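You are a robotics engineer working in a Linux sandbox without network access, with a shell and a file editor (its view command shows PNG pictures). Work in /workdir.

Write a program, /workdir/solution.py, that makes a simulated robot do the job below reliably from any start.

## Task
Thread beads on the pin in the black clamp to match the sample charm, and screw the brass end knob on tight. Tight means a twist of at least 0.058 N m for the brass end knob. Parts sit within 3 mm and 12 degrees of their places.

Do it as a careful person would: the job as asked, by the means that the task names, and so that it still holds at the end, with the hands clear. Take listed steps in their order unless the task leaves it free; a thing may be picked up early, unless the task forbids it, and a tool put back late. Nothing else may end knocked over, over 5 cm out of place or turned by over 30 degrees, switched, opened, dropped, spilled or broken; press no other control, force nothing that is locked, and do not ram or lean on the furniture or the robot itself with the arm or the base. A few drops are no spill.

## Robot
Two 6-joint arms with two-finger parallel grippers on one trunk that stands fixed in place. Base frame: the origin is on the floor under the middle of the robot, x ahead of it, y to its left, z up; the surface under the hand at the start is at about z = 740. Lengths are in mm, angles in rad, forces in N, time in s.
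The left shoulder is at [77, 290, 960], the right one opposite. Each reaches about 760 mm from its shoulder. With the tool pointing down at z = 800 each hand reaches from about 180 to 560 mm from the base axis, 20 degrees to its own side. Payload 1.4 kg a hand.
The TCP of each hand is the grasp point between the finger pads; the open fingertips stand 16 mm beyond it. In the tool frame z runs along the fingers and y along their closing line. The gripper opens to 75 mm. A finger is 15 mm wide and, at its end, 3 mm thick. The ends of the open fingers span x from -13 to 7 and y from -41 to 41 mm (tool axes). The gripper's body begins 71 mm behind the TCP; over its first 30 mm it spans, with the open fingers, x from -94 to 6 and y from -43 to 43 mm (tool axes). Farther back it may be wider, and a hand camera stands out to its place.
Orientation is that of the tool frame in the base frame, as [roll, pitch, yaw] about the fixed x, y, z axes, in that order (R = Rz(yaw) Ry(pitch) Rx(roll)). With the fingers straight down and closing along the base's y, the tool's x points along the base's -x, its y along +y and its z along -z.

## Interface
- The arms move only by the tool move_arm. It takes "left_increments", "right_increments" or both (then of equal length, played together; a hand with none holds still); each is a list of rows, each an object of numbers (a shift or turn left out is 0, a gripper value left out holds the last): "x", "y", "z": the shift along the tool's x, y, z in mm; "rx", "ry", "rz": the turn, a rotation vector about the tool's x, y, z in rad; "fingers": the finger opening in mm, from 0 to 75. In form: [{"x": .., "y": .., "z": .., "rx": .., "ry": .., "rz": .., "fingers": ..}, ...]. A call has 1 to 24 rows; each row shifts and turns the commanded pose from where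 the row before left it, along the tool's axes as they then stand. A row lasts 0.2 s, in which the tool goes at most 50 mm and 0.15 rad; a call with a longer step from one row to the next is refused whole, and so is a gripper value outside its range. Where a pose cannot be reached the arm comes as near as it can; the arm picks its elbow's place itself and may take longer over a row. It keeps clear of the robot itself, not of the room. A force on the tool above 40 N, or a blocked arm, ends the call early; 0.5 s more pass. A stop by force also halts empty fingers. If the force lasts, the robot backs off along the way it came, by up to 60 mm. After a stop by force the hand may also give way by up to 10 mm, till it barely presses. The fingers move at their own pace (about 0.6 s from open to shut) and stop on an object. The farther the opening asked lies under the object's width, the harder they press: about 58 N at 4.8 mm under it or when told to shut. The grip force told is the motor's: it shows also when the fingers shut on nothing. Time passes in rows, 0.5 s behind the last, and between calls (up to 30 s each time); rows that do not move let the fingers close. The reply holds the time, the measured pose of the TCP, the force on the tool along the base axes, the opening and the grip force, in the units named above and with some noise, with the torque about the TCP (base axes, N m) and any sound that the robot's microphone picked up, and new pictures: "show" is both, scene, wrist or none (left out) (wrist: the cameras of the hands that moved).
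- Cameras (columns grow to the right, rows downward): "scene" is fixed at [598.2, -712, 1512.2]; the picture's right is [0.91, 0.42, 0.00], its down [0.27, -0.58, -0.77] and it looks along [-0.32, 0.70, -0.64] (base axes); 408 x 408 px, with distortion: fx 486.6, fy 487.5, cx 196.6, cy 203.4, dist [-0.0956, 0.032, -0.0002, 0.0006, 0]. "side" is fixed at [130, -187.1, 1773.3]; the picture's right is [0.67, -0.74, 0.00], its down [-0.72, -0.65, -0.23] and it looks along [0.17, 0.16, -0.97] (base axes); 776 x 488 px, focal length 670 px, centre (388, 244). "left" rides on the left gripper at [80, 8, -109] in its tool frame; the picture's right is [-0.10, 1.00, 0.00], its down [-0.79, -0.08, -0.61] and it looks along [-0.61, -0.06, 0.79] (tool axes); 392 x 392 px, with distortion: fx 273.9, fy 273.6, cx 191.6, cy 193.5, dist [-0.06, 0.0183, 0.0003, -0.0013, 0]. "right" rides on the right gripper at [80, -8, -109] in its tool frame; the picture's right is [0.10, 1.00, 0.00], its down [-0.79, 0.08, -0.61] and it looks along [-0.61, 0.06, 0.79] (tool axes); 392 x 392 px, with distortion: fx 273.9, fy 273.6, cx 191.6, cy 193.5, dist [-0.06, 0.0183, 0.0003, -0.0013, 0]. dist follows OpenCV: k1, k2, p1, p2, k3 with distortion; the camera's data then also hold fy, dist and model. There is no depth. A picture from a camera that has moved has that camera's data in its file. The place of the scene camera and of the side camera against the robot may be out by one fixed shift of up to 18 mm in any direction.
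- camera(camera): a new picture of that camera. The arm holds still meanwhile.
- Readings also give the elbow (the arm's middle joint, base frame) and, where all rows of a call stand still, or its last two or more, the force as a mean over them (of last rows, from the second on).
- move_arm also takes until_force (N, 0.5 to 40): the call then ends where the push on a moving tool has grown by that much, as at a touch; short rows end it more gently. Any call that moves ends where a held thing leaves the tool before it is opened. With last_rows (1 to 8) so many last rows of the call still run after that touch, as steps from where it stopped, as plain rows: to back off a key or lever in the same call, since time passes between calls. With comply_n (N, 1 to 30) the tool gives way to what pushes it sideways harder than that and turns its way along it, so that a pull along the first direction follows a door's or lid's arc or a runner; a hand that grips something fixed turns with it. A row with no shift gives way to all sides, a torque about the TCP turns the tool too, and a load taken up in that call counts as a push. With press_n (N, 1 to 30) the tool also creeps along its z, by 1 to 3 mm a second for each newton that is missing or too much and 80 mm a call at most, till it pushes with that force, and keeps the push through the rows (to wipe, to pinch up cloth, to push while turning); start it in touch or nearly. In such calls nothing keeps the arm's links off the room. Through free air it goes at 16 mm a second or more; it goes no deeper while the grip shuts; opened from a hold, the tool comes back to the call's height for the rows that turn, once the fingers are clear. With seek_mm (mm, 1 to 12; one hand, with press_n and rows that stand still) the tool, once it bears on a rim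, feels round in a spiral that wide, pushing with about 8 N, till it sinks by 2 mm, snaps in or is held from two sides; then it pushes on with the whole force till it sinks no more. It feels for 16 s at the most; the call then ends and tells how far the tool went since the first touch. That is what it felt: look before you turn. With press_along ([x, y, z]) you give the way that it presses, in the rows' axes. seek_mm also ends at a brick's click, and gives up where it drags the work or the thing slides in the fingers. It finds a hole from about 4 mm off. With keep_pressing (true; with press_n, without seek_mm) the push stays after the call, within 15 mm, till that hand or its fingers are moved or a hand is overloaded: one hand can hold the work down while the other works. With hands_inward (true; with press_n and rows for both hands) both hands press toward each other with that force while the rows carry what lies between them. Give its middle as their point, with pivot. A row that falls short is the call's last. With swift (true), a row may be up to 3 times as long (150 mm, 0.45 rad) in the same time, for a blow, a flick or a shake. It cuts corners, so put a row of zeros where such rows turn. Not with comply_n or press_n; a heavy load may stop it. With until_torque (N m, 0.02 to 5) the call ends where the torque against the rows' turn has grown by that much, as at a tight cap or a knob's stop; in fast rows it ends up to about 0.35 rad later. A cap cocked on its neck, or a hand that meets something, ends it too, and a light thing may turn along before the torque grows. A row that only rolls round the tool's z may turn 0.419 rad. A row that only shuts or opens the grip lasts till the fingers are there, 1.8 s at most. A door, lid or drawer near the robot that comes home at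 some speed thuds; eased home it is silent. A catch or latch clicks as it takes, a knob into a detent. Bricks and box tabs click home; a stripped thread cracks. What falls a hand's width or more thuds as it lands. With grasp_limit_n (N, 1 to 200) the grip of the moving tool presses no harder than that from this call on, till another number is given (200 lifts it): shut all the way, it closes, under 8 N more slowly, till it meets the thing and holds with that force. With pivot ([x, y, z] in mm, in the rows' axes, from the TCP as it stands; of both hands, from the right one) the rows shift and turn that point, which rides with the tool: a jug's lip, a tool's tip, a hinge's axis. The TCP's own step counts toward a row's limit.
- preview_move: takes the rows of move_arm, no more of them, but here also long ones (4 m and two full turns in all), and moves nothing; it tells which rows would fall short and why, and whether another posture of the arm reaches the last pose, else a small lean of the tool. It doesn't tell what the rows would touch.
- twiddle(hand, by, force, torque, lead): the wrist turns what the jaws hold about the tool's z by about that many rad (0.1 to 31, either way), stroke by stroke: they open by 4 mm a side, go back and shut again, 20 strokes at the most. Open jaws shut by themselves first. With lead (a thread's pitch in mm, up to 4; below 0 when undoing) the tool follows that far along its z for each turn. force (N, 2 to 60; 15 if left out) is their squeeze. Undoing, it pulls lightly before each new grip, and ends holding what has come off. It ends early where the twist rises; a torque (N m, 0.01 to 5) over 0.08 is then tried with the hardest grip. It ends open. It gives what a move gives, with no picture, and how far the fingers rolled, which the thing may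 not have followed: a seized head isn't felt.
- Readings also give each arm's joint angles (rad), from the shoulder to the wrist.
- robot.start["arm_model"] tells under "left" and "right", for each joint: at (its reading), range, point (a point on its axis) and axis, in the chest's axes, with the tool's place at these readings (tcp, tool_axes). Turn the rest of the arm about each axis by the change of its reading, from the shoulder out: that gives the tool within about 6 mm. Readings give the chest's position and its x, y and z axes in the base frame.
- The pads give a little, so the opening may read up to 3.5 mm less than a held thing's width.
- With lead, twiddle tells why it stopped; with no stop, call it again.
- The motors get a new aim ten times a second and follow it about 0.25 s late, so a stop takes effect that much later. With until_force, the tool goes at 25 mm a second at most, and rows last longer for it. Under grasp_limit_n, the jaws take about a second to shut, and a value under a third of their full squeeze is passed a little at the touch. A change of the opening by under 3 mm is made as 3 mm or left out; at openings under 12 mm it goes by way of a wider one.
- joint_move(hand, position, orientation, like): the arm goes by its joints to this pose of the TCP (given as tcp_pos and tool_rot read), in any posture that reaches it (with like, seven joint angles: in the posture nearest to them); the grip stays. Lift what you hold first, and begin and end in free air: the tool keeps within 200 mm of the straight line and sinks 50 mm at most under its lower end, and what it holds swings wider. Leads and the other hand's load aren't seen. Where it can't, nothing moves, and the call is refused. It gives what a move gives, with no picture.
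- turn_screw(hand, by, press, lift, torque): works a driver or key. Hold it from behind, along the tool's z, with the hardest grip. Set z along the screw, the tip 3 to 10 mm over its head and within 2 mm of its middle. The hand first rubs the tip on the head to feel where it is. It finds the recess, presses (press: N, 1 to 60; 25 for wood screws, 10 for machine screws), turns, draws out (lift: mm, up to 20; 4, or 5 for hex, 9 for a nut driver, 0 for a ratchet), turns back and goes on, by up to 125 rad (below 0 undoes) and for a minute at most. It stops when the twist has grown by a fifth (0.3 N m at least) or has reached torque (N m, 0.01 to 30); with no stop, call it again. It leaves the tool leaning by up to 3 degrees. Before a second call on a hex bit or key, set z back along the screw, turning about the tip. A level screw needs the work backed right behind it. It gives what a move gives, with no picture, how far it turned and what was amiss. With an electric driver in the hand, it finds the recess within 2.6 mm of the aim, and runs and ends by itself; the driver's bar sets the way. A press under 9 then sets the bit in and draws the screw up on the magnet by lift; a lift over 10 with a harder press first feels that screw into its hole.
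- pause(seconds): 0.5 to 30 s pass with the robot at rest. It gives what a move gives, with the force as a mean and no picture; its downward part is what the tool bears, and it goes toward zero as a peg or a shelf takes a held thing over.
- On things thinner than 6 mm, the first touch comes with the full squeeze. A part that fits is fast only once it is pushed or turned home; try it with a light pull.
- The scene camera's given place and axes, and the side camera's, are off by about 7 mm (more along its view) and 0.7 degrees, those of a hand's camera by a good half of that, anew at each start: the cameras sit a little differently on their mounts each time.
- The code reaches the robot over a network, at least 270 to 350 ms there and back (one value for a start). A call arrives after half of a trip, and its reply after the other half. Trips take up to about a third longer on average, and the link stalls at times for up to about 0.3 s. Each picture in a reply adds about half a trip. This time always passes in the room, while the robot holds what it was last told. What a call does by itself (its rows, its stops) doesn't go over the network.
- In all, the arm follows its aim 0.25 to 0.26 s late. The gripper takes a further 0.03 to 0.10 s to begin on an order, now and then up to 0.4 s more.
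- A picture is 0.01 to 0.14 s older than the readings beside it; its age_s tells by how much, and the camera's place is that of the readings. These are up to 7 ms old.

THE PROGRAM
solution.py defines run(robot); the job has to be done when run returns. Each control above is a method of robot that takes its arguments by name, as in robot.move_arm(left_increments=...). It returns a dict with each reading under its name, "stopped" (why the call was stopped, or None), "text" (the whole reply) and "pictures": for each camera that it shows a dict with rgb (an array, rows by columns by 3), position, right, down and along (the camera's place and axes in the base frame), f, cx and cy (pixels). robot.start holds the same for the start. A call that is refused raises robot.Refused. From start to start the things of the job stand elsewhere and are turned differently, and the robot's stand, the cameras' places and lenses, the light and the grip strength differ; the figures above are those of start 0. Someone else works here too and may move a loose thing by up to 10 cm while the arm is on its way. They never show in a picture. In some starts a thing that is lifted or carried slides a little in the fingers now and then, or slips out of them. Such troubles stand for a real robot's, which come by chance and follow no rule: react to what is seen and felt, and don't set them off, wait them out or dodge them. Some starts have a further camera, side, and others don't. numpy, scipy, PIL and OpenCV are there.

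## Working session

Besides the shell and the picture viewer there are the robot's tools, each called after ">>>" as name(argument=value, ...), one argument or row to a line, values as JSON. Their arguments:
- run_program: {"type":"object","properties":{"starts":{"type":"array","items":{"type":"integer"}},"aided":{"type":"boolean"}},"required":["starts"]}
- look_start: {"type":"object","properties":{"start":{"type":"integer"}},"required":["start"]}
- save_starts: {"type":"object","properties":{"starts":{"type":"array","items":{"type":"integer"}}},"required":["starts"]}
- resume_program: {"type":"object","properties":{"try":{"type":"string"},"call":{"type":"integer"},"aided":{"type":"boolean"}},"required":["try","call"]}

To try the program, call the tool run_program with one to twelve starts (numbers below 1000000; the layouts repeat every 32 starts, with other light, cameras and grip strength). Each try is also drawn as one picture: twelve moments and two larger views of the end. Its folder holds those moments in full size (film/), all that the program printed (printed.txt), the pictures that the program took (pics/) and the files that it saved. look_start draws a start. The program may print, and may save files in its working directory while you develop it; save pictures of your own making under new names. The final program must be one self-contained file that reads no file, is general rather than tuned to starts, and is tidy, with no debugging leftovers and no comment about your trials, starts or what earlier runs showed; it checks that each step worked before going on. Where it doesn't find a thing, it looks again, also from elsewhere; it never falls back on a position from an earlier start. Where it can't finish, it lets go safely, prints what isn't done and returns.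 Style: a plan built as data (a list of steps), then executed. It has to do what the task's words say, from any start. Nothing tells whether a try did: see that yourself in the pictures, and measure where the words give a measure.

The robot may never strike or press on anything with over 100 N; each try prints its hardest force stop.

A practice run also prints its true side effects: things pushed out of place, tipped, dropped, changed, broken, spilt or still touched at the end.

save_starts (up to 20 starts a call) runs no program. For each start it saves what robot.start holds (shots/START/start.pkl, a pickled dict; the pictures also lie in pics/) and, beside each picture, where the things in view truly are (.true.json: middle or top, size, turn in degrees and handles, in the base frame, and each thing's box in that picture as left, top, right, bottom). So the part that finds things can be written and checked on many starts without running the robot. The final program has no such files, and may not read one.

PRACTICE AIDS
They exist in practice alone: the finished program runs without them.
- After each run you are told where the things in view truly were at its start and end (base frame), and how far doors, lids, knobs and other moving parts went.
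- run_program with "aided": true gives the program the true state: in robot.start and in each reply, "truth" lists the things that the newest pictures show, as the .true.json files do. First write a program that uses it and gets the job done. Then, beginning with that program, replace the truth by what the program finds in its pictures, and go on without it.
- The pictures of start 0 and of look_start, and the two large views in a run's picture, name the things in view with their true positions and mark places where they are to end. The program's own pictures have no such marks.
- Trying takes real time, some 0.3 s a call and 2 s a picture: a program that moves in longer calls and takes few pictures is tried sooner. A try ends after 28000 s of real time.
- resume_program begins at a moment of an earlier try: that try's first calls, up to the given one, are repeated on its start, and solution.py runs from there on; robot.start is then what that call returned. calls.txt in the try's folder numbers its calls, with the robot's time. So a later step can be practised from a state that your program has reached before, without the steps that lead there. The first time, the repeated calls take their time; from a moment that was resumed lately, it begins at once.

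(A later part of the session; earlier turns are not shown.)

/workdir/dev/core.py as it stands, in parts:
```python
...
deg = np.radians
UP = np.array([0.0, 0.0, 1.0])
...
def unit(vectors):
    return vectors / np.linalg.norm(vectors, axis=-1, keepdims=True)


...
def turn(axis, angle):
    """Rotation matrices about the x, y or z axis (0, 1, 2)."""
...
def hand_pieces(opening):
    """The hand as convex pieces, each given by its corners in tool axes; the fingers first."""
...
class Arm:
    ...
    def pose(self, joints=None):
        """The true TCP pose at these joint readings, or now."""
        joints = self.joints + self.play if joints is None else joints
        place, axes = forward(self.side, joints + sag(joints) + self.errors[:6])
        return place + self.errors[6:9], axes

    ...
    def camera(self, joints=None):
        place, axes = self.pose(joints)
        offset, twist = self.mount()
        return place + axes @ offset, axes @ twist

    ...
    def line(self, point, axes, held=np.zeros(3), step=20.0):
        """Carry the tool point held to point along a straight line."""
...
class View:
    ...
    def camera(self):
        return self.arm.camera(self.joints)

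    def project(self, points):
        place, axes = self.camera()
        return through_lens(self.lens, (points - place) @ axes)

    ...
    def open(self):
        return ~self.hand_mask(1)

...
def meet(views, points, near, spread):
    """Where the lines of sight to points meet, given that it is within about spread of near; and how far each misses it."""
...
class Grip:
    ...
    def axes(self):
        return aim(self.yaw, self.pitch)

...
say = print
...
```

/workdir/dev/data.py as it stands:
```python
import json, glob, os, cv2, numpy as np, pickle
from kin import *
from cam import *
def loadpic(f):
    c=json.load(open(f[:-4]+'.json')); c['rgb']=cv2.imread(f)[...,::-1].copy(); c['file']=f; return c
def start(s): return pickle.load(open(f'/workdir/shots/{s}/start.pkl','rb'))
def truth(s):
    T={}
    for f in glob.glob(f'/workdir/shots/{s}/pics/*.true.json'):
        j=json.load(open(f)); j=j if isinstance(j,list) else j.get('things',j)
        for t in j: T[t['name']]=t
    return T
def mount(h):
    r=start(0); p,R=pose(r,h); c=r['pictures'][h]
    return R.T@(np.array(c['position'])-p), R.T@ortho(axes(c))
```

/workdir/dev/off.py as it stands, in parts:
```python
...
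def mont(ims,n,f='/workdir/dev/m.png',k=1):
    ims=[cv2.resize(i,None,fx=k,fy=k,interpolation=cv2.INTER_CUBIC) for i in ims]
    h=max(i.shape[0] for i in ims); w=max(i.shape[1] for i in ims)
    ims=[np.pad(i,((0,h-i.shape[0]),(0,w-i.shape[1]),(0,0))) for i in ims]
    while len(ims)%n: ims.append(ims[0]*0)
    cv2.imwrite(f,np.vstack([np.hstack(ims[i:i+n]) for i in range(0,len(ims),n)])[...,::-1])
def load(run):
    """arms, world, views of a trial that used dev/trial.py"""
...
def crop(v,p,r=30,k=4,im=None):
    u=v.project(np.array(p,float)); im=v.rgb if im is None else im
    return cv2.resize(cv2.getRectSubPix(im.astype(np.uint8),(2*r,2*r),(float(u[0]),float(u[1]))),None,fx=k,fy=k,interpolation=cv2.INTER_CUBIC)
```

```bash
cd /workdir/dev; cat > t85.py <<'E'
from off import *
from core import *
A,W,V,L=load('023_start50')
print(W.pin,W.boards)
ims=[]
for i in (222,239,269):
    v=V[i]; place,axes=v.arm.pose(v.joints); print(i,v.tag,place,np.degrees(v.joints))
    P=hand_pieces(31)
    for k,p in enumerate(P):
        q=place+p@axes.T; o=np.argsort(q[:,2])[:2]; print('  ',k,q[o].round(0).tolist())
    ims.append(v.rgb.astype(np.uint8))
mont(ims,3,k=1.3)
E
python t85.py
```

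```text
[517. -78.] [(array([ 484., -241.]), array([[0., 1.],
       [1., 0.]])), (array([483.,  88.]), array([[0., 1.],
       [1., 0.]]))]
222 pick [ 492.2  -127.34  757.68] [  15.48   40.64   24.25 -103.14   25.24   31.85]
   0 [[509.0, -132.0, 742.0], [511.0, -133.0, 742.0]]
   1 [[481.0, -112.0, 741.0], [484.0, -113.0, 741.0]]
   2 [[489.0, -157.0, 774.0], [501.0, -166.0, 775.0]]
   3 [[453.0, -131.0, 774.0], [464.0, -139.0, 774.0]]
   4 [[429.0, -137.0, 794.0], [501.0, -190.0, 795.0]]
   5 [[427.0, -159.0, 836.0], [481.0, -198.0, 837.0]]
   6 [[389.0, -231.0, 759.0], [425.0, -257.0, 759.0]]
239 pick [ 489.46 -126.92  762.77] [  18.15   38.24   32.36 -117.16   13.96   15.18]
   0 [[506.0, -137.0, 747.0], [505.0, -135.0, 747.0]]
   1 [[486.0, -110.0, 747.0], [484.0, -108.0, 747.0]]
   2 [[486.0, -167.0, 778.0], [478.0, -156.0, 778.0]]
   3 [[459.0, -131.0, 778.0], [450.0, -120.0, 778.0]]
   4 [[479.0, -192.0, 796.0], [424.0, -120.0, 797.0]]
   5 [[455.0, -195.0, 838.0], [415.0, -142.0, 838.0]]
   6 [[389.0, -232.0, 756.0], [362.0, -197.0, 756.0]]
269 pick [ 491.72 -126.52  761.73] [  16.93   39.14   26.9  -107.28   19.53   23.92]
   0 [[507.0, -133.0, 746.0], [509.0, -135.0, 746.0]]
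   1 [[483.0, -109.0, 745.0], [485.0, -111.0, 745.0]]
   2 [[485.0, -156.0, 778.0], [495.0, -166.0, 778.0]]
   3 [[452.0, -125.0, 778.0], [462.0, -134.0, 778.0]]
   4 [[427.0, -128.0, 798.0], [492.0, -190.0, 798.0]]
   5 [[423.0, -149.0, 840.0], [471.0, -195.0, 841.0]]
   6 [[376.0, -215.0, 762.0], [408.0, -246.0, 763.0]]
```

View /workdir/dev/m.png

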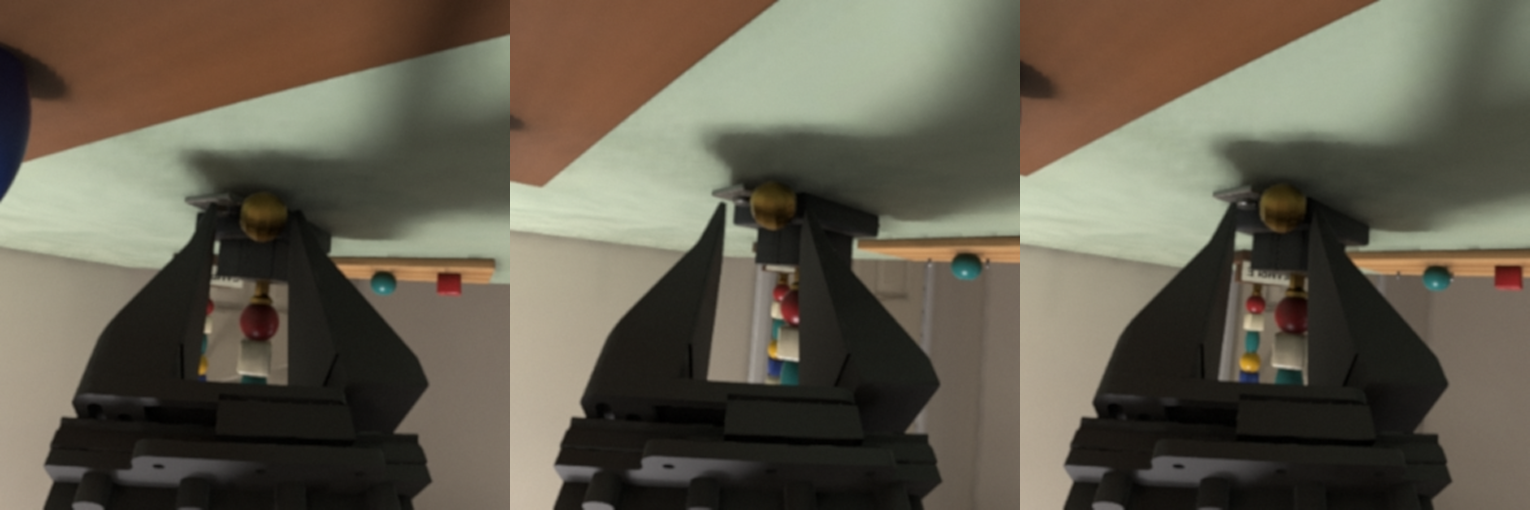

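```bash
cd /workdir/dev; cat > t86.py <<'E'
from off import *
from core import *
import re
def nums(s): return np.array([float(x) for x in re.findall(r'-?\d+\.?\d*',s)])
R=[]
for run in [r.split('/')[-1] for r in sorted(glob.glob('/workdir/runs/023_*')+glob.glob('/workdir/runs/020_*'))]:
    t=open(f'/workdir/runs/{run}/say.txt').read(); A,W,V,L=load(run)
    for m in re.finditer(r'== pick (\w+) (\w+) (\w+) \[(.*?)\].*?pic=(\d+) \[(.*?)\](.*?)\n(.*?)(?=\n== |\Z)',t,re.S):
        Ls=m.group(8).split('\n')
        if len(Ls)<5 or not Ls[3].startswith(' touch') or not Ls[4].startswith(' sight'): continue
        yaw,p=nums(m.group(4)); i=int(m.group(5)); P0=nums(m.group(6)); vs=V[i:i+4]
        pts=P0+np.cumsum([nums(l)[:3] for l in Ls[:3]],0); T=pts[-1]+nums(Ls[3])[0]*UP+nums(Ls[4])[:3]
        u=turn(2,deg(yaw))[:,0]
        o=[]
        for sp in ((30,30,30),(4,4,4),(3,3,2)):
            P1=meet(vs[:3],pts,P0,sp)[0]; o.append((P1-T)@u)
        R.append((p,*o,(pts[-1]-T)@u,(P0-T)@u))
R=np.array(R)
for lo,hi in ((-30,0),(10,21),(22,30),(31,37),(38,43),(44,50)):
    r=R[(R[:,0]>=lo)&(R[:,0]<=hi)&(np.abs(R[:,4])<10)][:,1:]; print(lo,hi,len(r),'mean',r.mean(0),'sd',r.std(0))
E
python t86.py; cat > t87.py <<'E'
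from off import *
from core import *
A,W,V,L=load('023_start50')
ims=[]
c=np.r_[W.pin,745]
def ok(v):
    u=v.project(c); return (u>70).all() and u[0]<320 and u[1]<230 and v.tag.startswith(('insp','pick','surv'))
S=sorted([v for v in V[:230] if ok(v)],key=lambda v:np.linalg.norm(v.camera()[0]-c))
S=[v for v in S if unit(v.camera()[0]-c)[2]>0.55][:24:4]
for v in S:
    k=5; r=62; u=v.project(c); im=crop(v,c,r,k,(255*(v.rgb/255)**0.55))
    def pt(p): q=(v.project(np.r_[W.pin,740]+p)-u+r-0.5)*k+k/2; return tuple(int(x) for x in q)
    for z in (0,12):
        Q=[(-24,-30,z),(24,-30,z),(24,30,z),(-24,30,z)]
        for a,b in zip(Q,Q[1:]+Q[:1]): cv2.line(im,pt(a),pt(b),(255,0,0),1)
    for y in (-46,-41,41,46): cv2.circle(im,pt((0,y,1)),3,(255,255,0),-1)
    ims.append(im)
mont(ims,3,k=0.8)
E
python t87.py
```

```text
-30 0 10 mean [-3.56 -3.04 -2.04 -0.85 -1.55] sd [12.51  5.99  4.17  3.16  3.98]
10 21 31 mean [3.97 2.84 2.15 1.02 1.81] sd [4.37 2.61 1.72 1.65 0.99]
22 30 31 mean [3.53 2.78 2.4  1.55 2.17] sd [4.17 2.77 2.34 2.2  1.89]
31 37 29 mean [5.7  4.3  3.48 1.23 2.7 ] sd [6.33 4.3  3.19 1.69 1.71]
38 43 10 mean [6.7  5.36 4.4  0.58 2.99] sd [3.49 2.69 2.34 2.6  3.17]
44 50 13 mean [1.43 1.59 1.66 1.97 2.41] sd [6.96 5.43 4.51 2.95 3.01]
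```

View /workdir/dev/m.png

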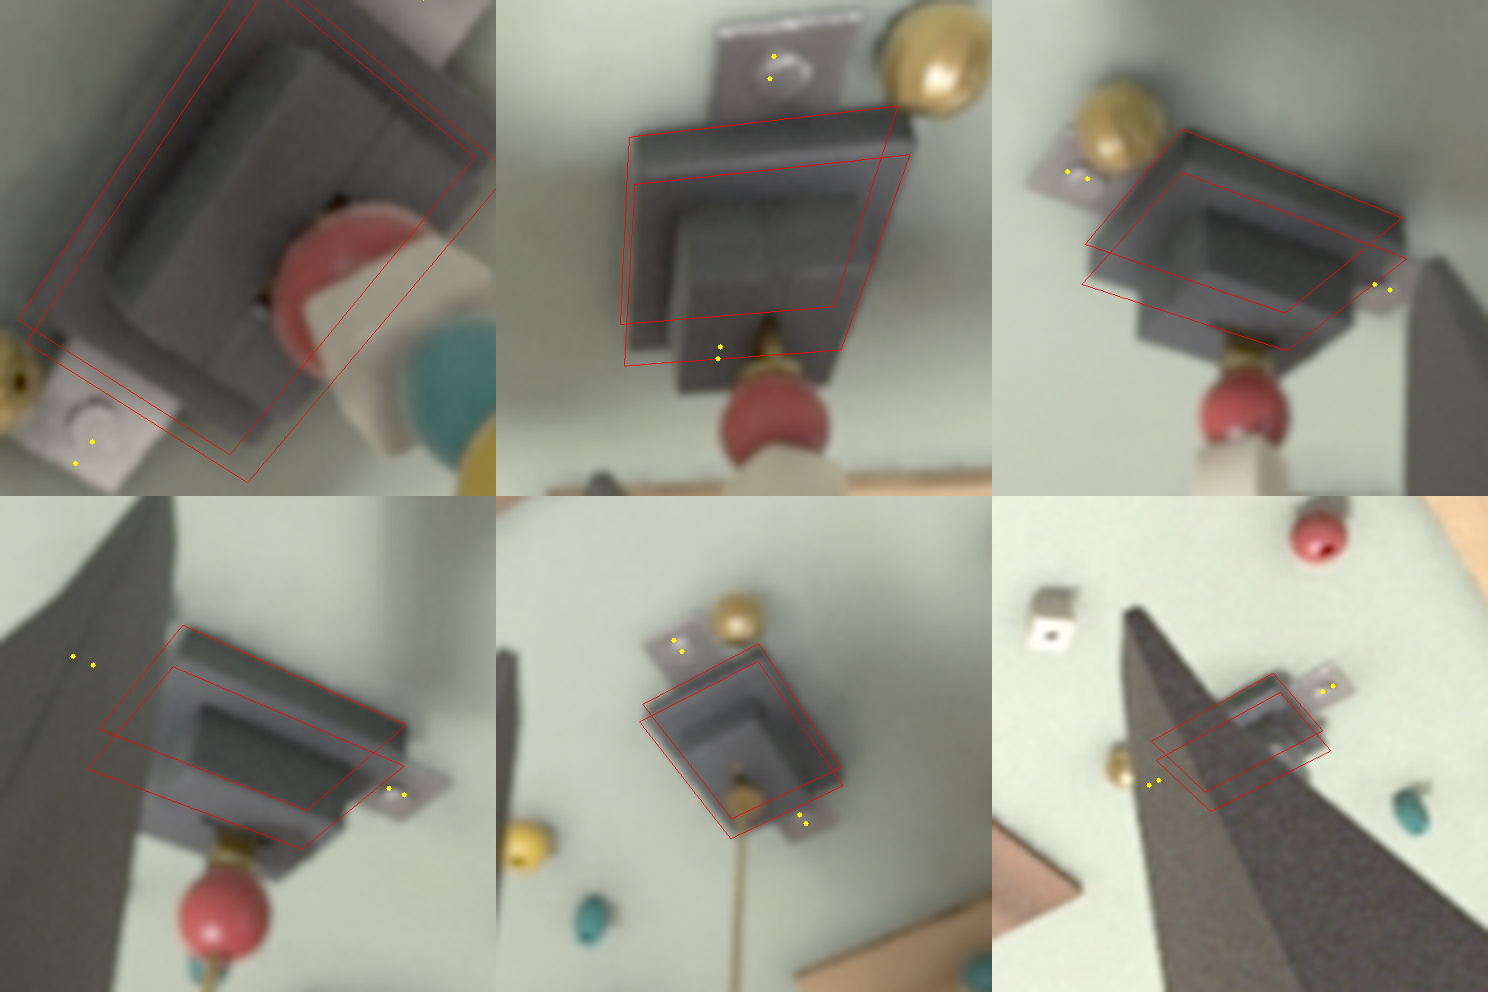

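```bash
cd /workdir; sed -n 256,376p runs/023_start55/say.txt | grep -v "  pin" | cut -c1-170; cd dev; python t67.py 023_start55 023_start56 | cut -c1-150
```

```text
== pick cream round left [-50.  16.] open 35 cost 0.1 t=1226 pic=198 [313.82  53.04 748.97] ('cream round bead', [317.0, 55.0, 749.0], 155.0, 0)
 sight [-0.18 -0.04 -0.01] fill 0.67 fault 0.23
 sight [-0.67  0.5  -0.1 ] fill 0.64 fault 0.25
 sight [-0.01  0.54 -0.06] fill 0.67 fault 0.20
 touch -0.9 [-1.6   0.47 -3.09] [-2.32, 2.79, 8.48]
 sight [0.24 0.15 0.  ] fill 0.62 fault 0.14
 sight [0.66 0.35 0.8 ] fill 0.61 fault 0.16
 at True [0.76 0.34 1.38]
 width 19.2 16.5
 hold [0.66 0.   8.79] [-0.42 -0.05 -0.31] fault 0.19 0.19
== set_on_pin   t=1264 pic=204
 hold [ 0.24 -0.05  8.48] [ 1.7  -0.05  1.23] fault 0.11 0.09
 measure far -0.13 high 0.73 score 0.64 tip [461.55 121.16 896.55] miss [ 2.7   2.19 19.23]
 hold [ 1.94 -0.1   9.71] [0.04 0.01 0.03] fault 0.09 0.09
 measure far -1.07 high 0.30 score 0.65 tip [461.39 119.88 896.25] miss [ 0.64 -0.84  8.43]
 hold [ 1.98 -0.09  9.73] [-0.    0.01 -0.  ] fault 0.09 0.09
 measure far 0.34 high -0.08 score 0.64 tip [461.45 120.29 896.33] miss [ 0.19 -0.21  7.94]
 hold [ 1.97 -0.08  9.73] [0.03 0.   0.02] fault 0.11 0.11
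 measure far -0.24 high 0.63 score 0.63 tip [461.72 120.16 895.7 ] miss [ 0.06 -0.45  0.97]
 SUNK False -0.0 [-0.06 -0.53 -0.97] [-5.05, 2.08, 3.5]
 hold [ 2.   -0.08  9.75] [-0.02  0.   -0.02] fault 0.09 0.09
 measure far -0.27 high 0.65 score 0.64 tip [462.47 121.05 897.06] miss [-0.99  1.31 19.83]
 hold [ 1.98 -0.08  9.74] [ 0.   -0.01  0.  ] fault 0.12 0.12
 measure far -0.76 high 0.23 score 0.59 tip [462.54 120.21 896.83] miss [ 2.34 -0.13  8.51]
 hold [ 1.98 -0.08  9.74] [0.   0.01 0.  ] fault 0.13 0.13
 measure far -0.59 high 0.51 score 0.63 tip [461.96 119.23 896.32] miss [ 2.41 -1.34  8.56]
 hold [ 1.99 -0.08  9.74] [-0.01 -0.   -0.01] fault 0.10 0.10
 measure far 0.44 high -0.00 score 0.61 tip [462.12 119.83 896.32] miss [1.62 0.24 8.58]
 hold [ 1.97 -0.08  9.73] [ 0.03 -0.    0.02] fault 0.10 0.10
 measure far -0.72 high 0.88 score 0.63 tip [463.02 119.51 895.45] miss [2.25 0.67 1.13]
 SUNK False -0.3 [ 2.12  0.58 -1.13] [-1.97, 0.73, 3.81]
 hold [ 2.   -0.08  9.75] [-0.02  0.02 -0.02] fault 0.09 0.09
 measure far -0.89 high 0.69 score 0.62 tip [462.29 120.53 896.49] miss [ 1.47  0.86 20.26]
 hold [ 1.98 -0.07  9.74] [ 0.01 -0.01  0.01] fault 0.09 0.09
 measure far 0.29 high 0.07 score 0.60 tip [462.2  120.82 896.43] miss [-1.92  0.02  7.97]
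 hold [ 1.99 -0.08  9.74] [0.01 0.   0.  ] fault 0.09 0.09
 measure far -0.16 high 0.63 score 0.60 tip [462.11 120.58 895.8 ] miss [-1.92 -0.22  0.85]
 SUNK False -0.3 [-2.02 -0.29 -0.85] [-1.88, 0.75, 3.6]
 hold [ 1.99 -0.08  9.75] [-0.01 -0.01 -0.01] fault 0.09 0.09
 measure far -0.15 high 0.81 score 0.63 tip [462.61 121.26 897.  ] miss [-0.22  2.   22.32]
 hold [ 1.98 -0.09  9.74] [-0.  0. -0.] fault 0.12 0.12
 measure far -0.10 high 0.12 score 0.61 tip [462.93 121.3  896.87] miss [0.7  0.05 7.6 ]
 hold [ 1.98 -0.08  9.74] [-0.01  0.   -0.01] fault 0.09 0.09
 measure far -0.03 high 0.80 score 0.63 tip [463.2  121.38 896.08] miss [ 0.05 -0.18  8.38]
 hold [ 1.97 -0.08  9.73] [ 0.04 -0.05  0.02] fault 0.15 0.15
 measure far 0.75 high 0.72 score 0.64 tip [462.26 121.79 895.36] miss [-0.28 -0.2   1.36]
 SUNK False -0.4 [-0.45 -0.31 -1.36] [-4.77, 2.04, 3.28]
 hold [ 2.01 -0.13  9.75] [-0.03  0.06 -0.02] fault 0.09 0.09
 measure far 0.24 high 0.44 score 0.50 tip [461.5  121.28 897.36] miss [-0.87  0.6  21.07]
 hold [ 1.98 -0.07  9.74] [ 0.   -0.01 -0.  ] fault 0.09 0.09
 measure far -0.63 high 0.66 score 0.48 tip [461.45 120.53 896.69] miss [0.16 0.36 9.36]
 hold [ 1.98 -0.09  9.74] [0.01 0.01 0.01] fault 0.11 0.11
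 measure far -8.24 high 4.32 score 0.59 tip [464.9  113.03 892.38] miss [ 9.1  -0.18  4.62]
 SUNK False -0.3 [ 8.53 -0.55 -4.62] [-4.41, 1.78, 3.38]
 hold [ 1.99 -0.07  9.74] [-0.02 -0.01 -0.02] fault 0.09 0.09
 measure far -9.90 high -1.14 score 0.53 tip [466.06 114.58 892.55] miss [ 6.9   0.83 23.58]
 hold [ 1.97 -0.08  9.73] [0.01 0.   0.01] fault 0.10 0.10
 measure far -1.61 high -0.91 score 0.66 tip [467.   113.26 893.47] miss [1.64 1.54 7.08]
 hold [ 1.98 -0.08  9.73] [-0.01 -0.01 -0.01] fault 0.09 0.09
 measure far -0.67 high -0.18 score 0.66 tip [467.43 112.72 893.65] miss [1.17 1.62 8.58]
 hold [ 1.97 -0.09  9.73] [-0.    0.01 -0.  ] fault 0.09 0.09
 measure far -1.31 high 0.10 score 0.64 tip [467.14 111.16 893.55] miss [1.08 0.86 8.41]
 hold [ 1.96 -0.08  9.73] [-0.01  0.   -0.  ] fault 0.09 0.09
 measure far -0.33 high -0.85 score 0.59 tip [467.82 111.09 894.4 ] miss [0.18 2.06 8.  ]
 hold [ 1.96 -0.08  9.72] [ 0.05 -0.05  0.04] fault 0.12 0.12
 measure far 0.63 high -0.61 score 0.63 tip [464.73 110.56 895.01] miss [ -2.04   0.85 -10.64]
 SUNK True 10.3 [-0.46  1.83 10.64] [-3.21, 1.43, 0.01]
SOUND heard: thud
SOUND heard: thud, thud
 threaded? [np.float32(1.0), np.float32(1.0)] [array([0.  , 0.  , 0.02, 0.15, 0.16], dtype=float32), array([0. , 0. , 0. , 0.2, 0.2], dtype=float32)]
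TROUBLE thread the cream round bead the bead is not on the pin
start55 red round bead     l pitch 12 yaw  -59 ang  140 far 252 n  2 err [-0.   0.2 -1.8] sd [0.4 0.1] tilt 178
start55 cream cube bead    l pitch 13 yaw  -60 ang  142 far 270 n  3 err [-0.4  0.2 -0.7] sd [0.1 0.2] tilt 1
start55 teal barrel bead   l pitch 18 yaw  -56 ang  137 far 251 n  2 err [-0.1 -0.1 -0.7] sd [0.3 0. ] tilt 2
start55 yellow round bead  l pitch 16 yaw  -59 ang  140 far 250 n  1 err [-0.1 -0.1 -1.5] sd [0. 0.] tilt 3
start55 blue cube bead     l pitch 38 yaw  -56 ang  138 far 249 n  5 err [ 0.2  0.1 -0.7] sd [0.6 0.2] tilt 1
start55 cream round bead   l pitch 13 yaw  -67 ang  131 far 253 n 17 err [-1.5  0.9 -1.3] sd [4.4 0.6] tilt 18
start56 red round bead     l pitch 11 yaw  -70 ang  137 far 254 n  7 err [ 0.1  0.3 -2.2] sd [0.5 0.2] tilt 4
start56 cream cube bead    r pitch 34 yaw   67 ang -136 far 252 n 12 err [-0.9 -0.9  8.4] sd [1.7 1.9] tilt 4
start56 teal barrel bead   r pitch 16 yaw   70 ang -139 far 252 n  9 err [-0.3 -0.6 -1.3] sd [0.4 0.5] tilt 3
start56 yellow round bead  l pitch 12 yaw  -72 ang  139 far 273 n  6 err [ 0.6  0.2 -2.2] sd [0.2 0.2] tilt 2
start56 blue cube bead     l pitch 17 yaw -116 ang  151 far 318 n  9 err [ 5.9  4.5 -2. ] sd [1.7 2.2] tilt 2
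start56 blue cube bead     r pitch 12 yaw   73 ang -142 far 271 n  2 err [-1.1 -0.3 -1.4] sd [0.1 0.4] tilt 178
```

```bash
cd /workdir; grep -v "  pin" runs/023_start56/say.txt | sed -n '/== thread cream cube/,/== thread teal/p' | cut -c1-150 | head -60; echo ......; sed -n '/== thread blue cube/,$p' runs/023_start56/say.txt | cut -c1-170 | head -75
```

```text
== thread cream cube t=321 pic=68
== inspect cream t=321 pic=68
identify left cream round [180.53  97.   750.32] tilt 0 fault 0.22 [1.48 0.15 1.32]
== inspect cream t=336 pic=71
identify left cream cube [331.45 256.45 746.97] tilt 0 fault 0.16 [0.25 0.51 0.39]
== pick cream cube right [72. 36.] open 30 cost 1.2 t=348 pic=74 [331.45 256.45 746.97] ('cream cube bead', [332.0, 259.0, 748.0], 162.0, 0)
 sight [-2.63 -0.12 -0.17] fill 0.65 fault 0.22
 sight [-0.82 -0.52 -0.16] fill 0.68 fault 0.27
 sight [-0.72 -0.1  -0.08] fill 0.69 fault 0.23
 touch 0.4 [ 0.11 -0.41 -1.51] [-4.38, -9.59, 5.74]
 sight [ 1.73 -0.07  0.  ] fill 0.54 fault 0.28
 sight [ 1.37 -0.27  1.07] fill 0.55 fault 0.30
 at True [-0.5  -2.33  1.46]
 sight [-0.83  0.08 -0.54] fill 0.60 fault 0.37
 at False [-1.14 -0.24  0.19]
 width 15.5 19.8
 hold [ 2.92 -0.   11.68] [-0.21 -0.68 -0.12] fault 0.31 0.31
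== set_on_pin   t=413 pic=81
 hold [ 2.71 -0.68 11.56] [-0.09 -0.18 -0.05] fault 0.31 0.29
 measure far 0.04 high -0.42 score 0.44 tip [362.58  16.87 897.85] miss [ 2.02 -1.89 19.27]
 hold [ 2.62 -0.85 11.51] [0.21 0.16 0.13] fault 0.39 0.38
 measure far -1.63 high -0.59 score 0.48 tip [362.91  18.49 898.44] miss [ 2.11 -1.01  8.35]
 hold [ 2.82 -0.7  11.64] [3.14 1.55 1.91] fault 0.38 0.28
 measure far 4.01 high 1.23 score 0.50 tip [361.22  14.84 897.21] miss [-2.46 -2.32  6.57]
 hold [ 5.96  0.85 13.54] [0.22 0.21 0.13] fault 0.32 0.30
 measure far -1.89 high -0.20 score 0.53 tip [362.    16.57 897.41] miss [ 1.54 -0.68  8.2 ]
 hold [ 6.18  1.06 13.67] [-0.02 -0.07 -0.01] fault 0.38 0.33
 measure far -0.09 high -0.73 score 0.53 tip [361.94  16.68 898.14] miss [ 0.17 -0.82  8.18]
 hold [ 6.16  0.99 13.66] [-0.01 -0.21 -0.  ] fault 0.38 0.30
 measure far -2.08 high -0.79 score 0.52 tip [361.85  18.95 898.93] miss [ 1.86 -0.25  7.74]
 hold [ 6.15  0.78 13.66] [-0.2  -0.63 -0.1 ] fault 0.31 0.32
 measure far -1.89 high -0.41 score 0.56 tip [363.45  20.36 899.34] miss [  4.15   0.3  -11.98]
 SUNK True 11.8 [ 6.02 -0.66 11.98] [-1.34, -1.1, 0.99]
 hold [ 5.95  0.14 13.56] [ 0.19 -0.42  0.13] fault 0.30 0.31
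 measure far 5.73 high -0.99 score 0.41 tip [361.22  16.69 908.75] miss [0.88 1.1  8.01]
 hold [ 6.13 -0.27 13.69] [-0.02  0.22 -0.01] fault 0.29 0.32
 measure far -3.17 high 0.20 score 0.47 tip [363.37  19.22 908.55] miss [ 4.25 -2.58  9.24]
 hold [ 6.12 -0.06 13.67] [0.02 0.05 0.01] fault 0.29 0.31
 measure far 5.41 high -0.51 score 0.47 tip [357.8   15.51 909.06] miss [-3.25  3.02  9.36]
 hold [ 6.14 -0.   13.68] [0.23 0.04 0.13] fault 0.37 0.30
 measure far -0.14 high -0.18 score 0.46 tip [360.19  14.65 909.23] miss [ 1.97 -3.56  7.49]
 hold [ 6.36  0.04 13.81] [-0.09 -0.21 -0.05] fault 0.33 0.34
 measure far -4.21 high -0.62 score 0.48 tip [361.88  18.52 909.86] miss [ 6.02 -1.09  9.84]
 hold [ 6.27 -0.17 13.77] [-0.05  0.16 -0.04] fault 0.26 0.30
 measure far 4.80 high -0.15 score 0.48 tip [356.4   15.44 910.01] miss [-3.17  2.8   9.06]
 hold [ 6.22 -0.01 13.73] [0.11 0.44 0.05] fault 0.22 0.33
 measure far -0.83 high 0.70 score 0.51 tip [361.09  14.39 909.31] miss [ -2.52  -2.21 -10.77]
 SUNK True 11.6 [-1.09 -2.94 10.77] [-1.24, -0.68, 0.72]
 threaded? [np.float32(0.07), np.float32(0.02)] [array([0. , 0. , 0. , 0. , 0.9], dtype=float32), array([0.  , 0.  , 0.  , 0.  , 0.85], dtype=float32)
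== thread teal barrel t=583 pic=111
......
== thread blue cube t=984 pic=172
== inspect blue t=984 pic=172
identify left blue cube [201.78 181.58 747.84] tilt 0 fault 0.18 [0.4  1.12 0.91]
== pick blue cube left [343.  -4.] open 30 cost 3.6 t=999 pic=175 [201.78 181.58 747.84] ('blue cube bead', [204.0, 183.0, 748.0], 74.0, 0)
TROUBLE thread the blue cube bead the blue part is no longer where it was
== recover  t=1007 pic=176
== thread blue cube t=1018 pic=176
 threaded? [np.float32(1.0), np.float32(1.0)] [array([0.  , 0.  , 0.  , 0.79, 0.  ], dtype=float32), array([0.  , 0.  , 0.  , 0.35, 0.15], dtype=float32)]
== inspect blue t=1026 pic=178
identify left blue cube [201.23 181.53 747.97] tilt 0 fault 0.24 [0.47 0.76 0.74]
== pick blue cube left [343. -12.] open 30 cost 3.8 t=1041 pic=181 [201.23 181.53 747.97] ('blue cube bead', [204.0, 183.0, 748.0], 74.0, 0)
 sight [-0.18  0.77 -0.02] fill 0.65 fault 0.13
 sight [ 0.05 -0.21  0.01] fill 0.55 fault 0.19
 sight [0.44 0.   0.02] fill 0.10 fault 0.22
 touch 0.9 [ 0.65 -1.3  -1.05] [0.16, 0.95, 10.28]
 sight [-1.82  0.2  -0.  ] fill 0.58 fault 0.13
 sight [0.24 0.02 0.29] fill 0.51 fault 0.14
 at True [ 0.33 -0.08  0.48]
 width 15.5 19.5
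 hold [ 1.09 -0.   11.17] [-0.15 -0.28 -0.13] fault 0.12 0.17
== set_on_pin   t=1072 pic=187
 hold [ 0.94 -0.28 11.05] [ 0.03 -0.12  0.01] fault 0.10 0.13
  pin left [ 1.4   6.34 -1.68] clarity 0.96
  pin right [ 0.6  -1.15 -2.1 ] clarity 1.01
 measure far -1.54 high 0.05 score 0.32 tip [365.14  24.03 896.78] miss [-4.59 -1.66 25.18]
 hold [ 0.97 -0.41 11.06] [ 0.12 -0.12  0.07] fault 0.11 0.14
  pin left [-1.26  6.25 -1.08] clarity 0.42
  pin right [-0.02  0.03 -0.06] clarity 1.02
 measure far -0.36 high 0.42 score 0.15 tip [361.2   27.85 896.36] miss [-1.43 -5.36  7.88]
 hold [ 1.09 -0.52 11.13] [-0.08  0.44 -0.01] fault 0.11 0.11
  pin left [ 2.71  2.99 -1.17] clarity 0.74
  pin right [-0.08  0.1  -0.16] clarity 0.98
 measure far -0.11 high 0.19 score 0.13 tip [360.9   28.   896.17] miss [-0.41 -1.36  9.24]
 hold [ 1.02 -0.08 11.12] [ 0.   -0.02  0.  ] fault 0.08 0.11
  pin left [ 2.56  2.62 -1.05] clarity 0.75
  pin right [ 0.02 -0.03 -0.05] clarity 0.96
 measure far -0.10 high 0.27 score 0.15 tip [360.92  27.85 895.9 ] miss [-0.43 -0.47  9.36]
 hold [ 1.02 -0.1  11.12] [-0.    0.11  0.01] fault 0.09 0.12
  pin left [ 2.81  3.58 -1.3 ] clarity 0.79
  pin right [-0.06  0.05 -0.32] clarity 1.00
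 measure far -0.01 high 0.01 score 0.14 tip [360.59  28.15 895.88] miss [-0.06 -1.14  9.44]
 hold [ 1.02  0.01 11.13] [-0.01 -0.01 -0.  ] fault 0.09 0.10
  pin left [ 2.39  3.2  -1.13] clarity 0.74
  pin right [-0.07  0.03 -0.58] clarity 0.99
 measure far -0.06 high 0.10 score 0.17 tip [360.29  28.35 895.78] miss [-0.41 -0.77  9.52]
 hold [ 1.01 -0.01 11.12] [ 0.11 -0.49  0.03] fault 0.14 0.15
  pin left [-1.73 -3.27 -1.87] clarity 0.54
  pin right [-0.95  1.87  0.89] clarity 0.81
 measure far -0.14 high 0.82 score 0.30 tip [360.92  27.54 894.96] miss [5.71 0.26 2.89]
 SUNK False -2.5 [ 5.49 -0.15 -2.89] [-2.95, 4.54, 3.15]
 hold [ 1.12 -0.5  11.15] [-0.15  0.12 -0.09] fault 0.10 0.11
  pin left [ 0.95  6.74 -1.61] clarity 0.89
  pin right [ 0.33 -0.74 -2.27] clarity 1.03
 measure far -2.41 high 0.08 score 0.34 tip [364.53  24.29 895.97] miss [-3.94 -1.12 23.23]
 hold [ 0.97 -0.37 11.06] [ 0.09 -0.01  0.06] fault 0.10 0.15
  pin left [ 0.27  7.07 -1.58] clarity 0.29
  pin right [-0.01  0.03  0.15] clarity 0.98
 measure far 0.43 high -0.77 score 0.38 tip [364.81  24.62 896.74] miss [ 1.88 -0.3   7.21]
 hold [ 1.06 -0.39 11.12] [ 0.03 -0.13  0.01] fault 0.09 0.14
  pin left [-1.72 -2.87 -1.91] clarity 0.72
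  pin right [-0.29  0.89  0.83] clarity 0.89
 measure far -3.01 high 2.37 score 0.53 tip [363.27  21.96 894.37] miss [ 8.68 -0.82  2.86]
 SUNK False -1.0 [ 8.47 -1.22 -2.86] [-2.49, 2.83, 3.51]
 hold [ 1.1  -0.52 11.13] [-0.12  0.37 -0.05] fault 0.10 0.10
  pin left [ 1.49  5.53 -1.44] clarity 0.96
  pin right [ 0.34 -0.73 -2.08] clarity 1.03
 measure far -2.24 high 0.08 score 0.32 tip [365.12  23.11 896.31] miss [-4.94 -0.57 23.83]
 hold [ 0.98 -0.15 11.09] [ 0.05 -0.05  0.03] fault 0.10 0.12
  pin left [ 0.92  3.73 -0.92] clarity 0.76
  pin right [ 0.02 -0.01  0.19] clarity 1.03
 measure far 0.09 high -0.21 score 0.31 tip [363.73  24.84 896.52] miss [-2.49 -2.27  8.54]
 hold [ 1.03 -0.2  11.12] [-0.   -0.08 -0.01] fault 0.11 0.13
  pin left [ 4.43  3.51 -1.52] clarity 0.66
  pin right [-0.06  0.11  0.19] clarity 1.03
 measure far -0.33 high 0.58 score 0.33 tip [364.36  23.88 895.94] miss [-1.32  0.44  8.59]
```

```bash
cd /workdir; sed -n '/== thread cream round/,$p' runs/023_start56/say.txt | grep -v "threaded\|recover" | cut -c1-170 | head -60; cd dev; cat > t88.py <<'E'
from off import *
from core import *
import sys
A,W,V,L=load(sys.argv[1]); name=sys.argv[2]
ims=[]
for i in map(int,sys.argv[3:]):
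    v=V[i]; t=v.meta['truth'].get(name) or L['truth'][name]; print(i,v.arm.name,v.tag,t['centre'],t['tilt'],t['yaw'])
    im=crop(v,t['centre'],45,4); cv2.putText(im,str(i),(5,20),0,0.6,(255,255,0),1); ims.append(im)
mont(ims,4)
E
python t88.py 023_start56 'cream cube bead' 77 78 79 80 81 82 85 86 93 94 95 96
```

```text
== thread cream round t=1559 pic=277
== inspect cream t=1559 pic=277
identify left cream round [180.62  97.68 745.92] tilt 0 fault 0.28 [3.87 2.14 1.61]
== pick cream round left [ 0. -4.] open 35 cost 3.9 t=1578 pic=280 [180.62  97.68 745.92] ('cream round bead', [183.0, 98.0, 749.0], -171.0, 0)
 sight [-1.99 -0.27 -0.12] fill 0.10 fault 0.31
TROUBLE thread the cream round bead the cream part is no longer where it was
== thread cream round t=1601 pic=282
== inspect cream t=1610 pic=284
identify left cream round [181.01  96.97 751.33] tilt 0 fault 0.24 [0.97 0.81 1.65]
== pick cream round left [ -5. -12.] open 35 cost 3.9 t=1625 pic=287 [181.01  96.97 751.33] ('cream round bead', [183.0, 98.0, 749.0], -171.0, 0)
 sight [ 2.6  -8.2   0.28] fill 0.11 fault 0.30
TROUBLE thread the cream round bead the cream part is no longer where it was
== thread cream round t=1649 pic=289
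== inspect cream t=1658 pic=291
identify left cream round [180.33  96.64 748.56] tilt 0 fault 0.19 [1.37 0.96 0.76]
== pick cream round left [ 20. -20.] open 35 cost 5.2 t=1675 pic=294 [180.33  96.64 748.56] ('cream round bead', [183.0, 98.0, 749.0], -171.0, 0)
 sight [ 5.5  -7.11  0.23] fill 0.17 fault 0.36
 sight [-5.75  6.89 -0.08] fill 0.27 fault 0.24
 sight [ 4.48 -3.69  0.17] fill 0.14 fault 0.34
 touch 1.9 [-0.39 -2.16  0.18] [0.78, 1.78, 10.49]
 sight [2.78 7.1  0.  ] fill 0.16 fault 0.33
 sight [ 2.95 -5.01  3.27] fill 0.26 fault 0.43
 at True [ 0.61 -5.65  2.82]
 sight [-5.69 -0.19 -3.57] fill 0.19 fault 0.33
 at True [-4.65  1.92 -3.81]
 sight [-3.21 -0.37 -2.59] fill 0.22 fault 0.27
 at True [-3.49  1.11 -2.57]
TROUBLE thread the cream round bead the cream part is no longer where it was
== thread cream round t=1743 pic=302
== inspect cream t=1749 pic=304
identify left cream round [180.52  94.7  747.52] tilt 0 fault 0.24 [1.91 2.95 1.33]
== pick cream round right [ -5. -20.] open 35 cost 1.3 t=1765 pic=307 [180.52  94.7  747.52] ('cream round bead', [184.0, 96.0, 749.0], -173.0, 0)
 sight [ 0.76 -1.44  0.02] fill 0.41 fault 0.25
 sight [ 4.88 -1.12  0.15] fill 0.20 fault 0.35
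 sight [-4.11 -0.92 -0.1 ] fill 0.25 fault 0.34
 touch 4.2 [1.75 1.27 2.15] [-2.16, -4.58, 5.89]
 sight [6.26 8.44 0.  ] fill 0.26 fault 0.32
 sight [-3.93 -4.22 -2.74] fill 0.28 fault 0.44
 at True [-2.75 -4.45 -2.9 ]
 sight [-2.33  5.12 -1.17] fill 0.13 fault 0.31
 at False [-3.15  4.63 -1.58]
TROUBLE thread the cream round bead the cream part is no longer where it was
== thread cream round t=1852 pic=314
== inspect cream t=1859 pic=316
identify left cream round [180.15  95.66 749.22] tilt 0 fault 0.20 [0.16 0.48 0.48]
== pick cream round left [-10. -12.] open 35 cost 7.7 t=1876 pic=319 [180.15  95.66 749.22] ('cream round bead', [184.0, 97.0, 749.0], -172.0, 0)
 sight [ -1.47 -10.22   0.22] fill 0.12 fault 0.31
 sight [ 0.84 -2.34  0.07] fill 0.10 fault 0.31
 sight [-1.15 -0.2  -0.05] fill 0.10 fault 0.33
 touch 1.4 [ 1.65 -0.51 -0.76] [-0.47, 1.67, 8.44]
 sight [5.93 4.86 0.  ] fill 0.14 fault 0.29
TROUBLE thread the cream round bead the cream part is no longer where it was
END ['thread the cream round bead', 'screw the end knob on tight', 'compare the charm with the sample', 'take the hands clear'] 1914.6
77 right pick [332.0, 259.0, 748.0] 0 162.0
78 right pick [332.0, 259.0, 748.0] 0 162.0
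79 right pick [332.0, 259.0, 748.0] 0 162.0
80 right pick [332.0, 254.0, 771.0] 2 162.0
81 right set_on_pin   [363.0, 21.0, 926.0] 5 160.0
82 left set_on_pin   [363.0, 21.0, 926.0] 5 160.0
85 right set_on_pin   [364.0, 23.0, 917.0] 4 159.0
86 left set_on_pin   [364.0, 23.0, 917.0] 4 159.0
93 right set_on_pin   [364.0, 20.0, 900.0] 3 157.0
94 left set_on_pin   [364.0, 20.0, 900.0] 3 157.0
95 right set_on_pin   [366.0, 20.0, 930.0] 5 160.0
96 left set_on_pin   [365.0, 20.0, 930.0] 5 160.0
```

View /workdir/dev/m.png

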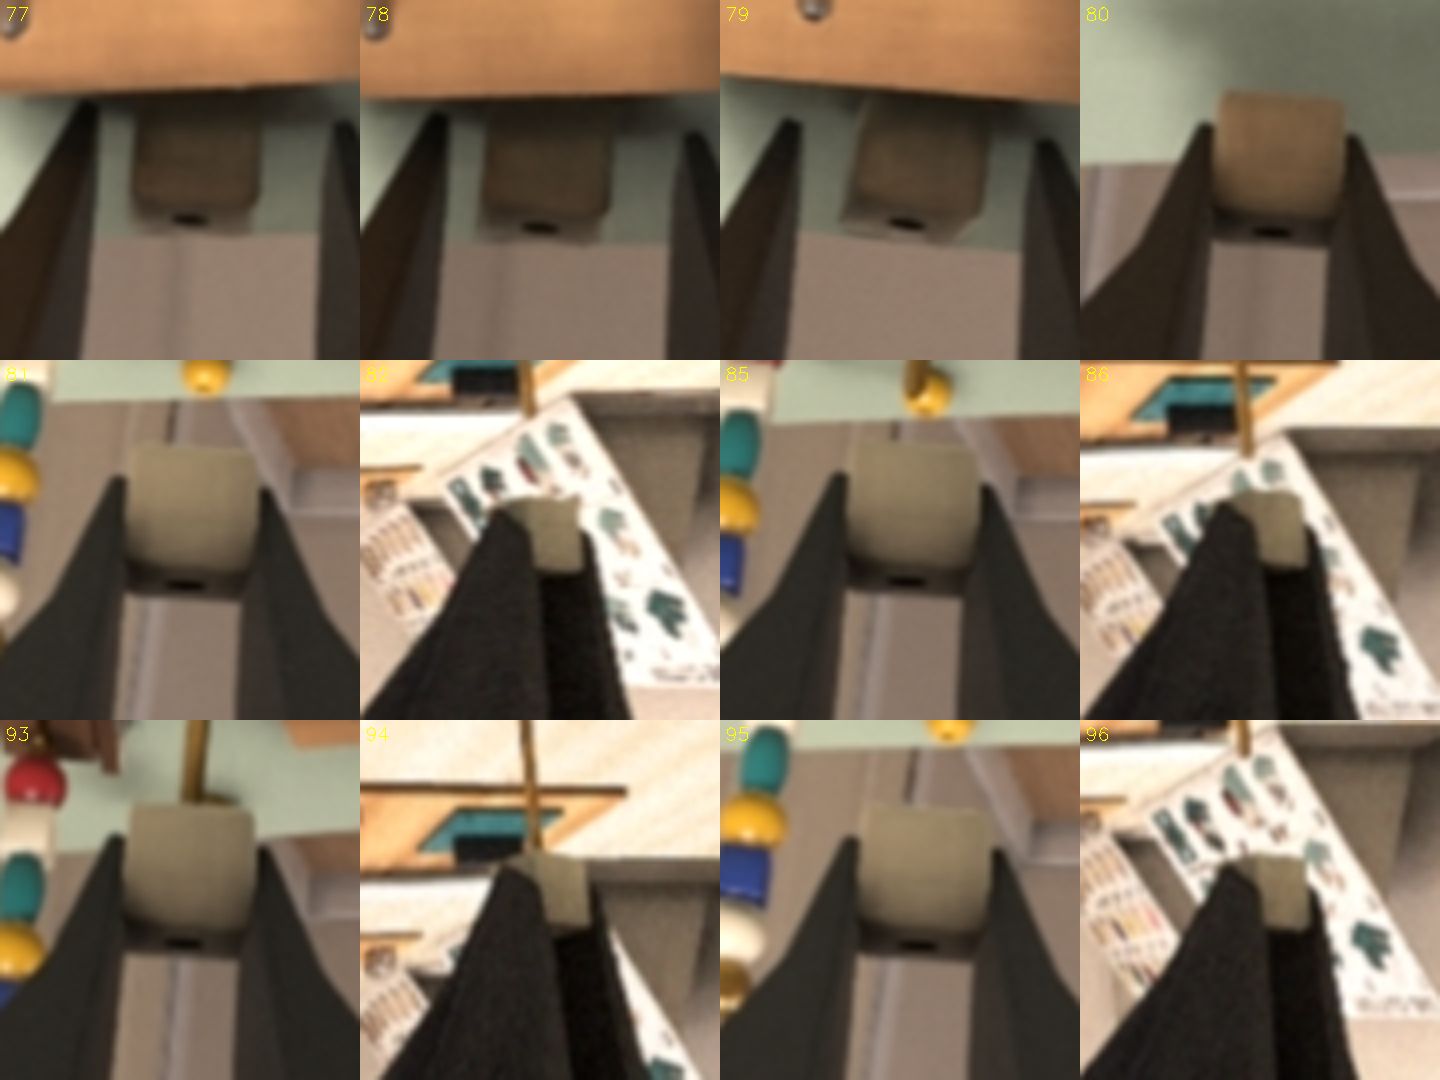

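```bash
cd /workdir/dev; python t88.py 023_start56 'cream round bead' 280 281 287 288 294 296 297 299 307 309 310 321; cp m.png m1.png; python t88.py 023_start55 'cream round bead' 201 202 203 204 207 209 237 239 240 241 243 253
```

```text
280 left pick [183.0, 98.0, 749.0] 0 -171.0
281 left pick [183.0, 98.0, 749.0] 0 -171.0
287 left pick [183.0, 98.0, 749.0] 0 -171.0
288 left pick [183.0, 98.0, 749.0] 0 -171.0
294 left pick [183.0, 98.0, 749.0] 0 -171.0
296 left pick [183.0, 98.0, 749.0] 0 -171.0
297 left pick [184.0, 96.0, 749.0] 0 -173.0
299 left pick [184.0, 96.0, 749.0] 0 -173.0
307 right pick [184.0, 96.0, 749.0] 0 -173.0
309 right pick [184.0, 96.0, 749.0] 0 -173.0
310 right pick [184.0, 96.0, 749.0] 0 -173.0
321 left pick [183.0, 92.0, 749.0] 0 -169.0
201 left pick [317.0, 55.0, 749.0] 0 155.0
202 left pick [317.0, 55.0, 749.0] 0 155.0
203 left pick [317.0, 56.0, 782.0] 1 152.0
204 left set_on_pin   [461.0, 121.0, 928.0] 18 144.0
207 right set_on_pin   [464.0, 121.0, 917.0] 18 142.0
209 right set_on_pin   [464.0, 121.0, 917.0] 18 141.0
237 right set_on_pin   [464.0, 118.0, 930.0] 17 144.0
239 right set_on_pin   [463.0, 120.0, 918.0] 18 144.0
240 left set_on_pin   [463.0, 120.0, 910.0] 19 144.0
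241 right set_on_pin   [463.0, 120.0, 910.0] 19 144.0
243 right set_on_pin   [465.0, 119.0, 927.0] 17 143.0
253 right set_on_pin   [465.0, 110.0, 897.0] 18 135.0
```

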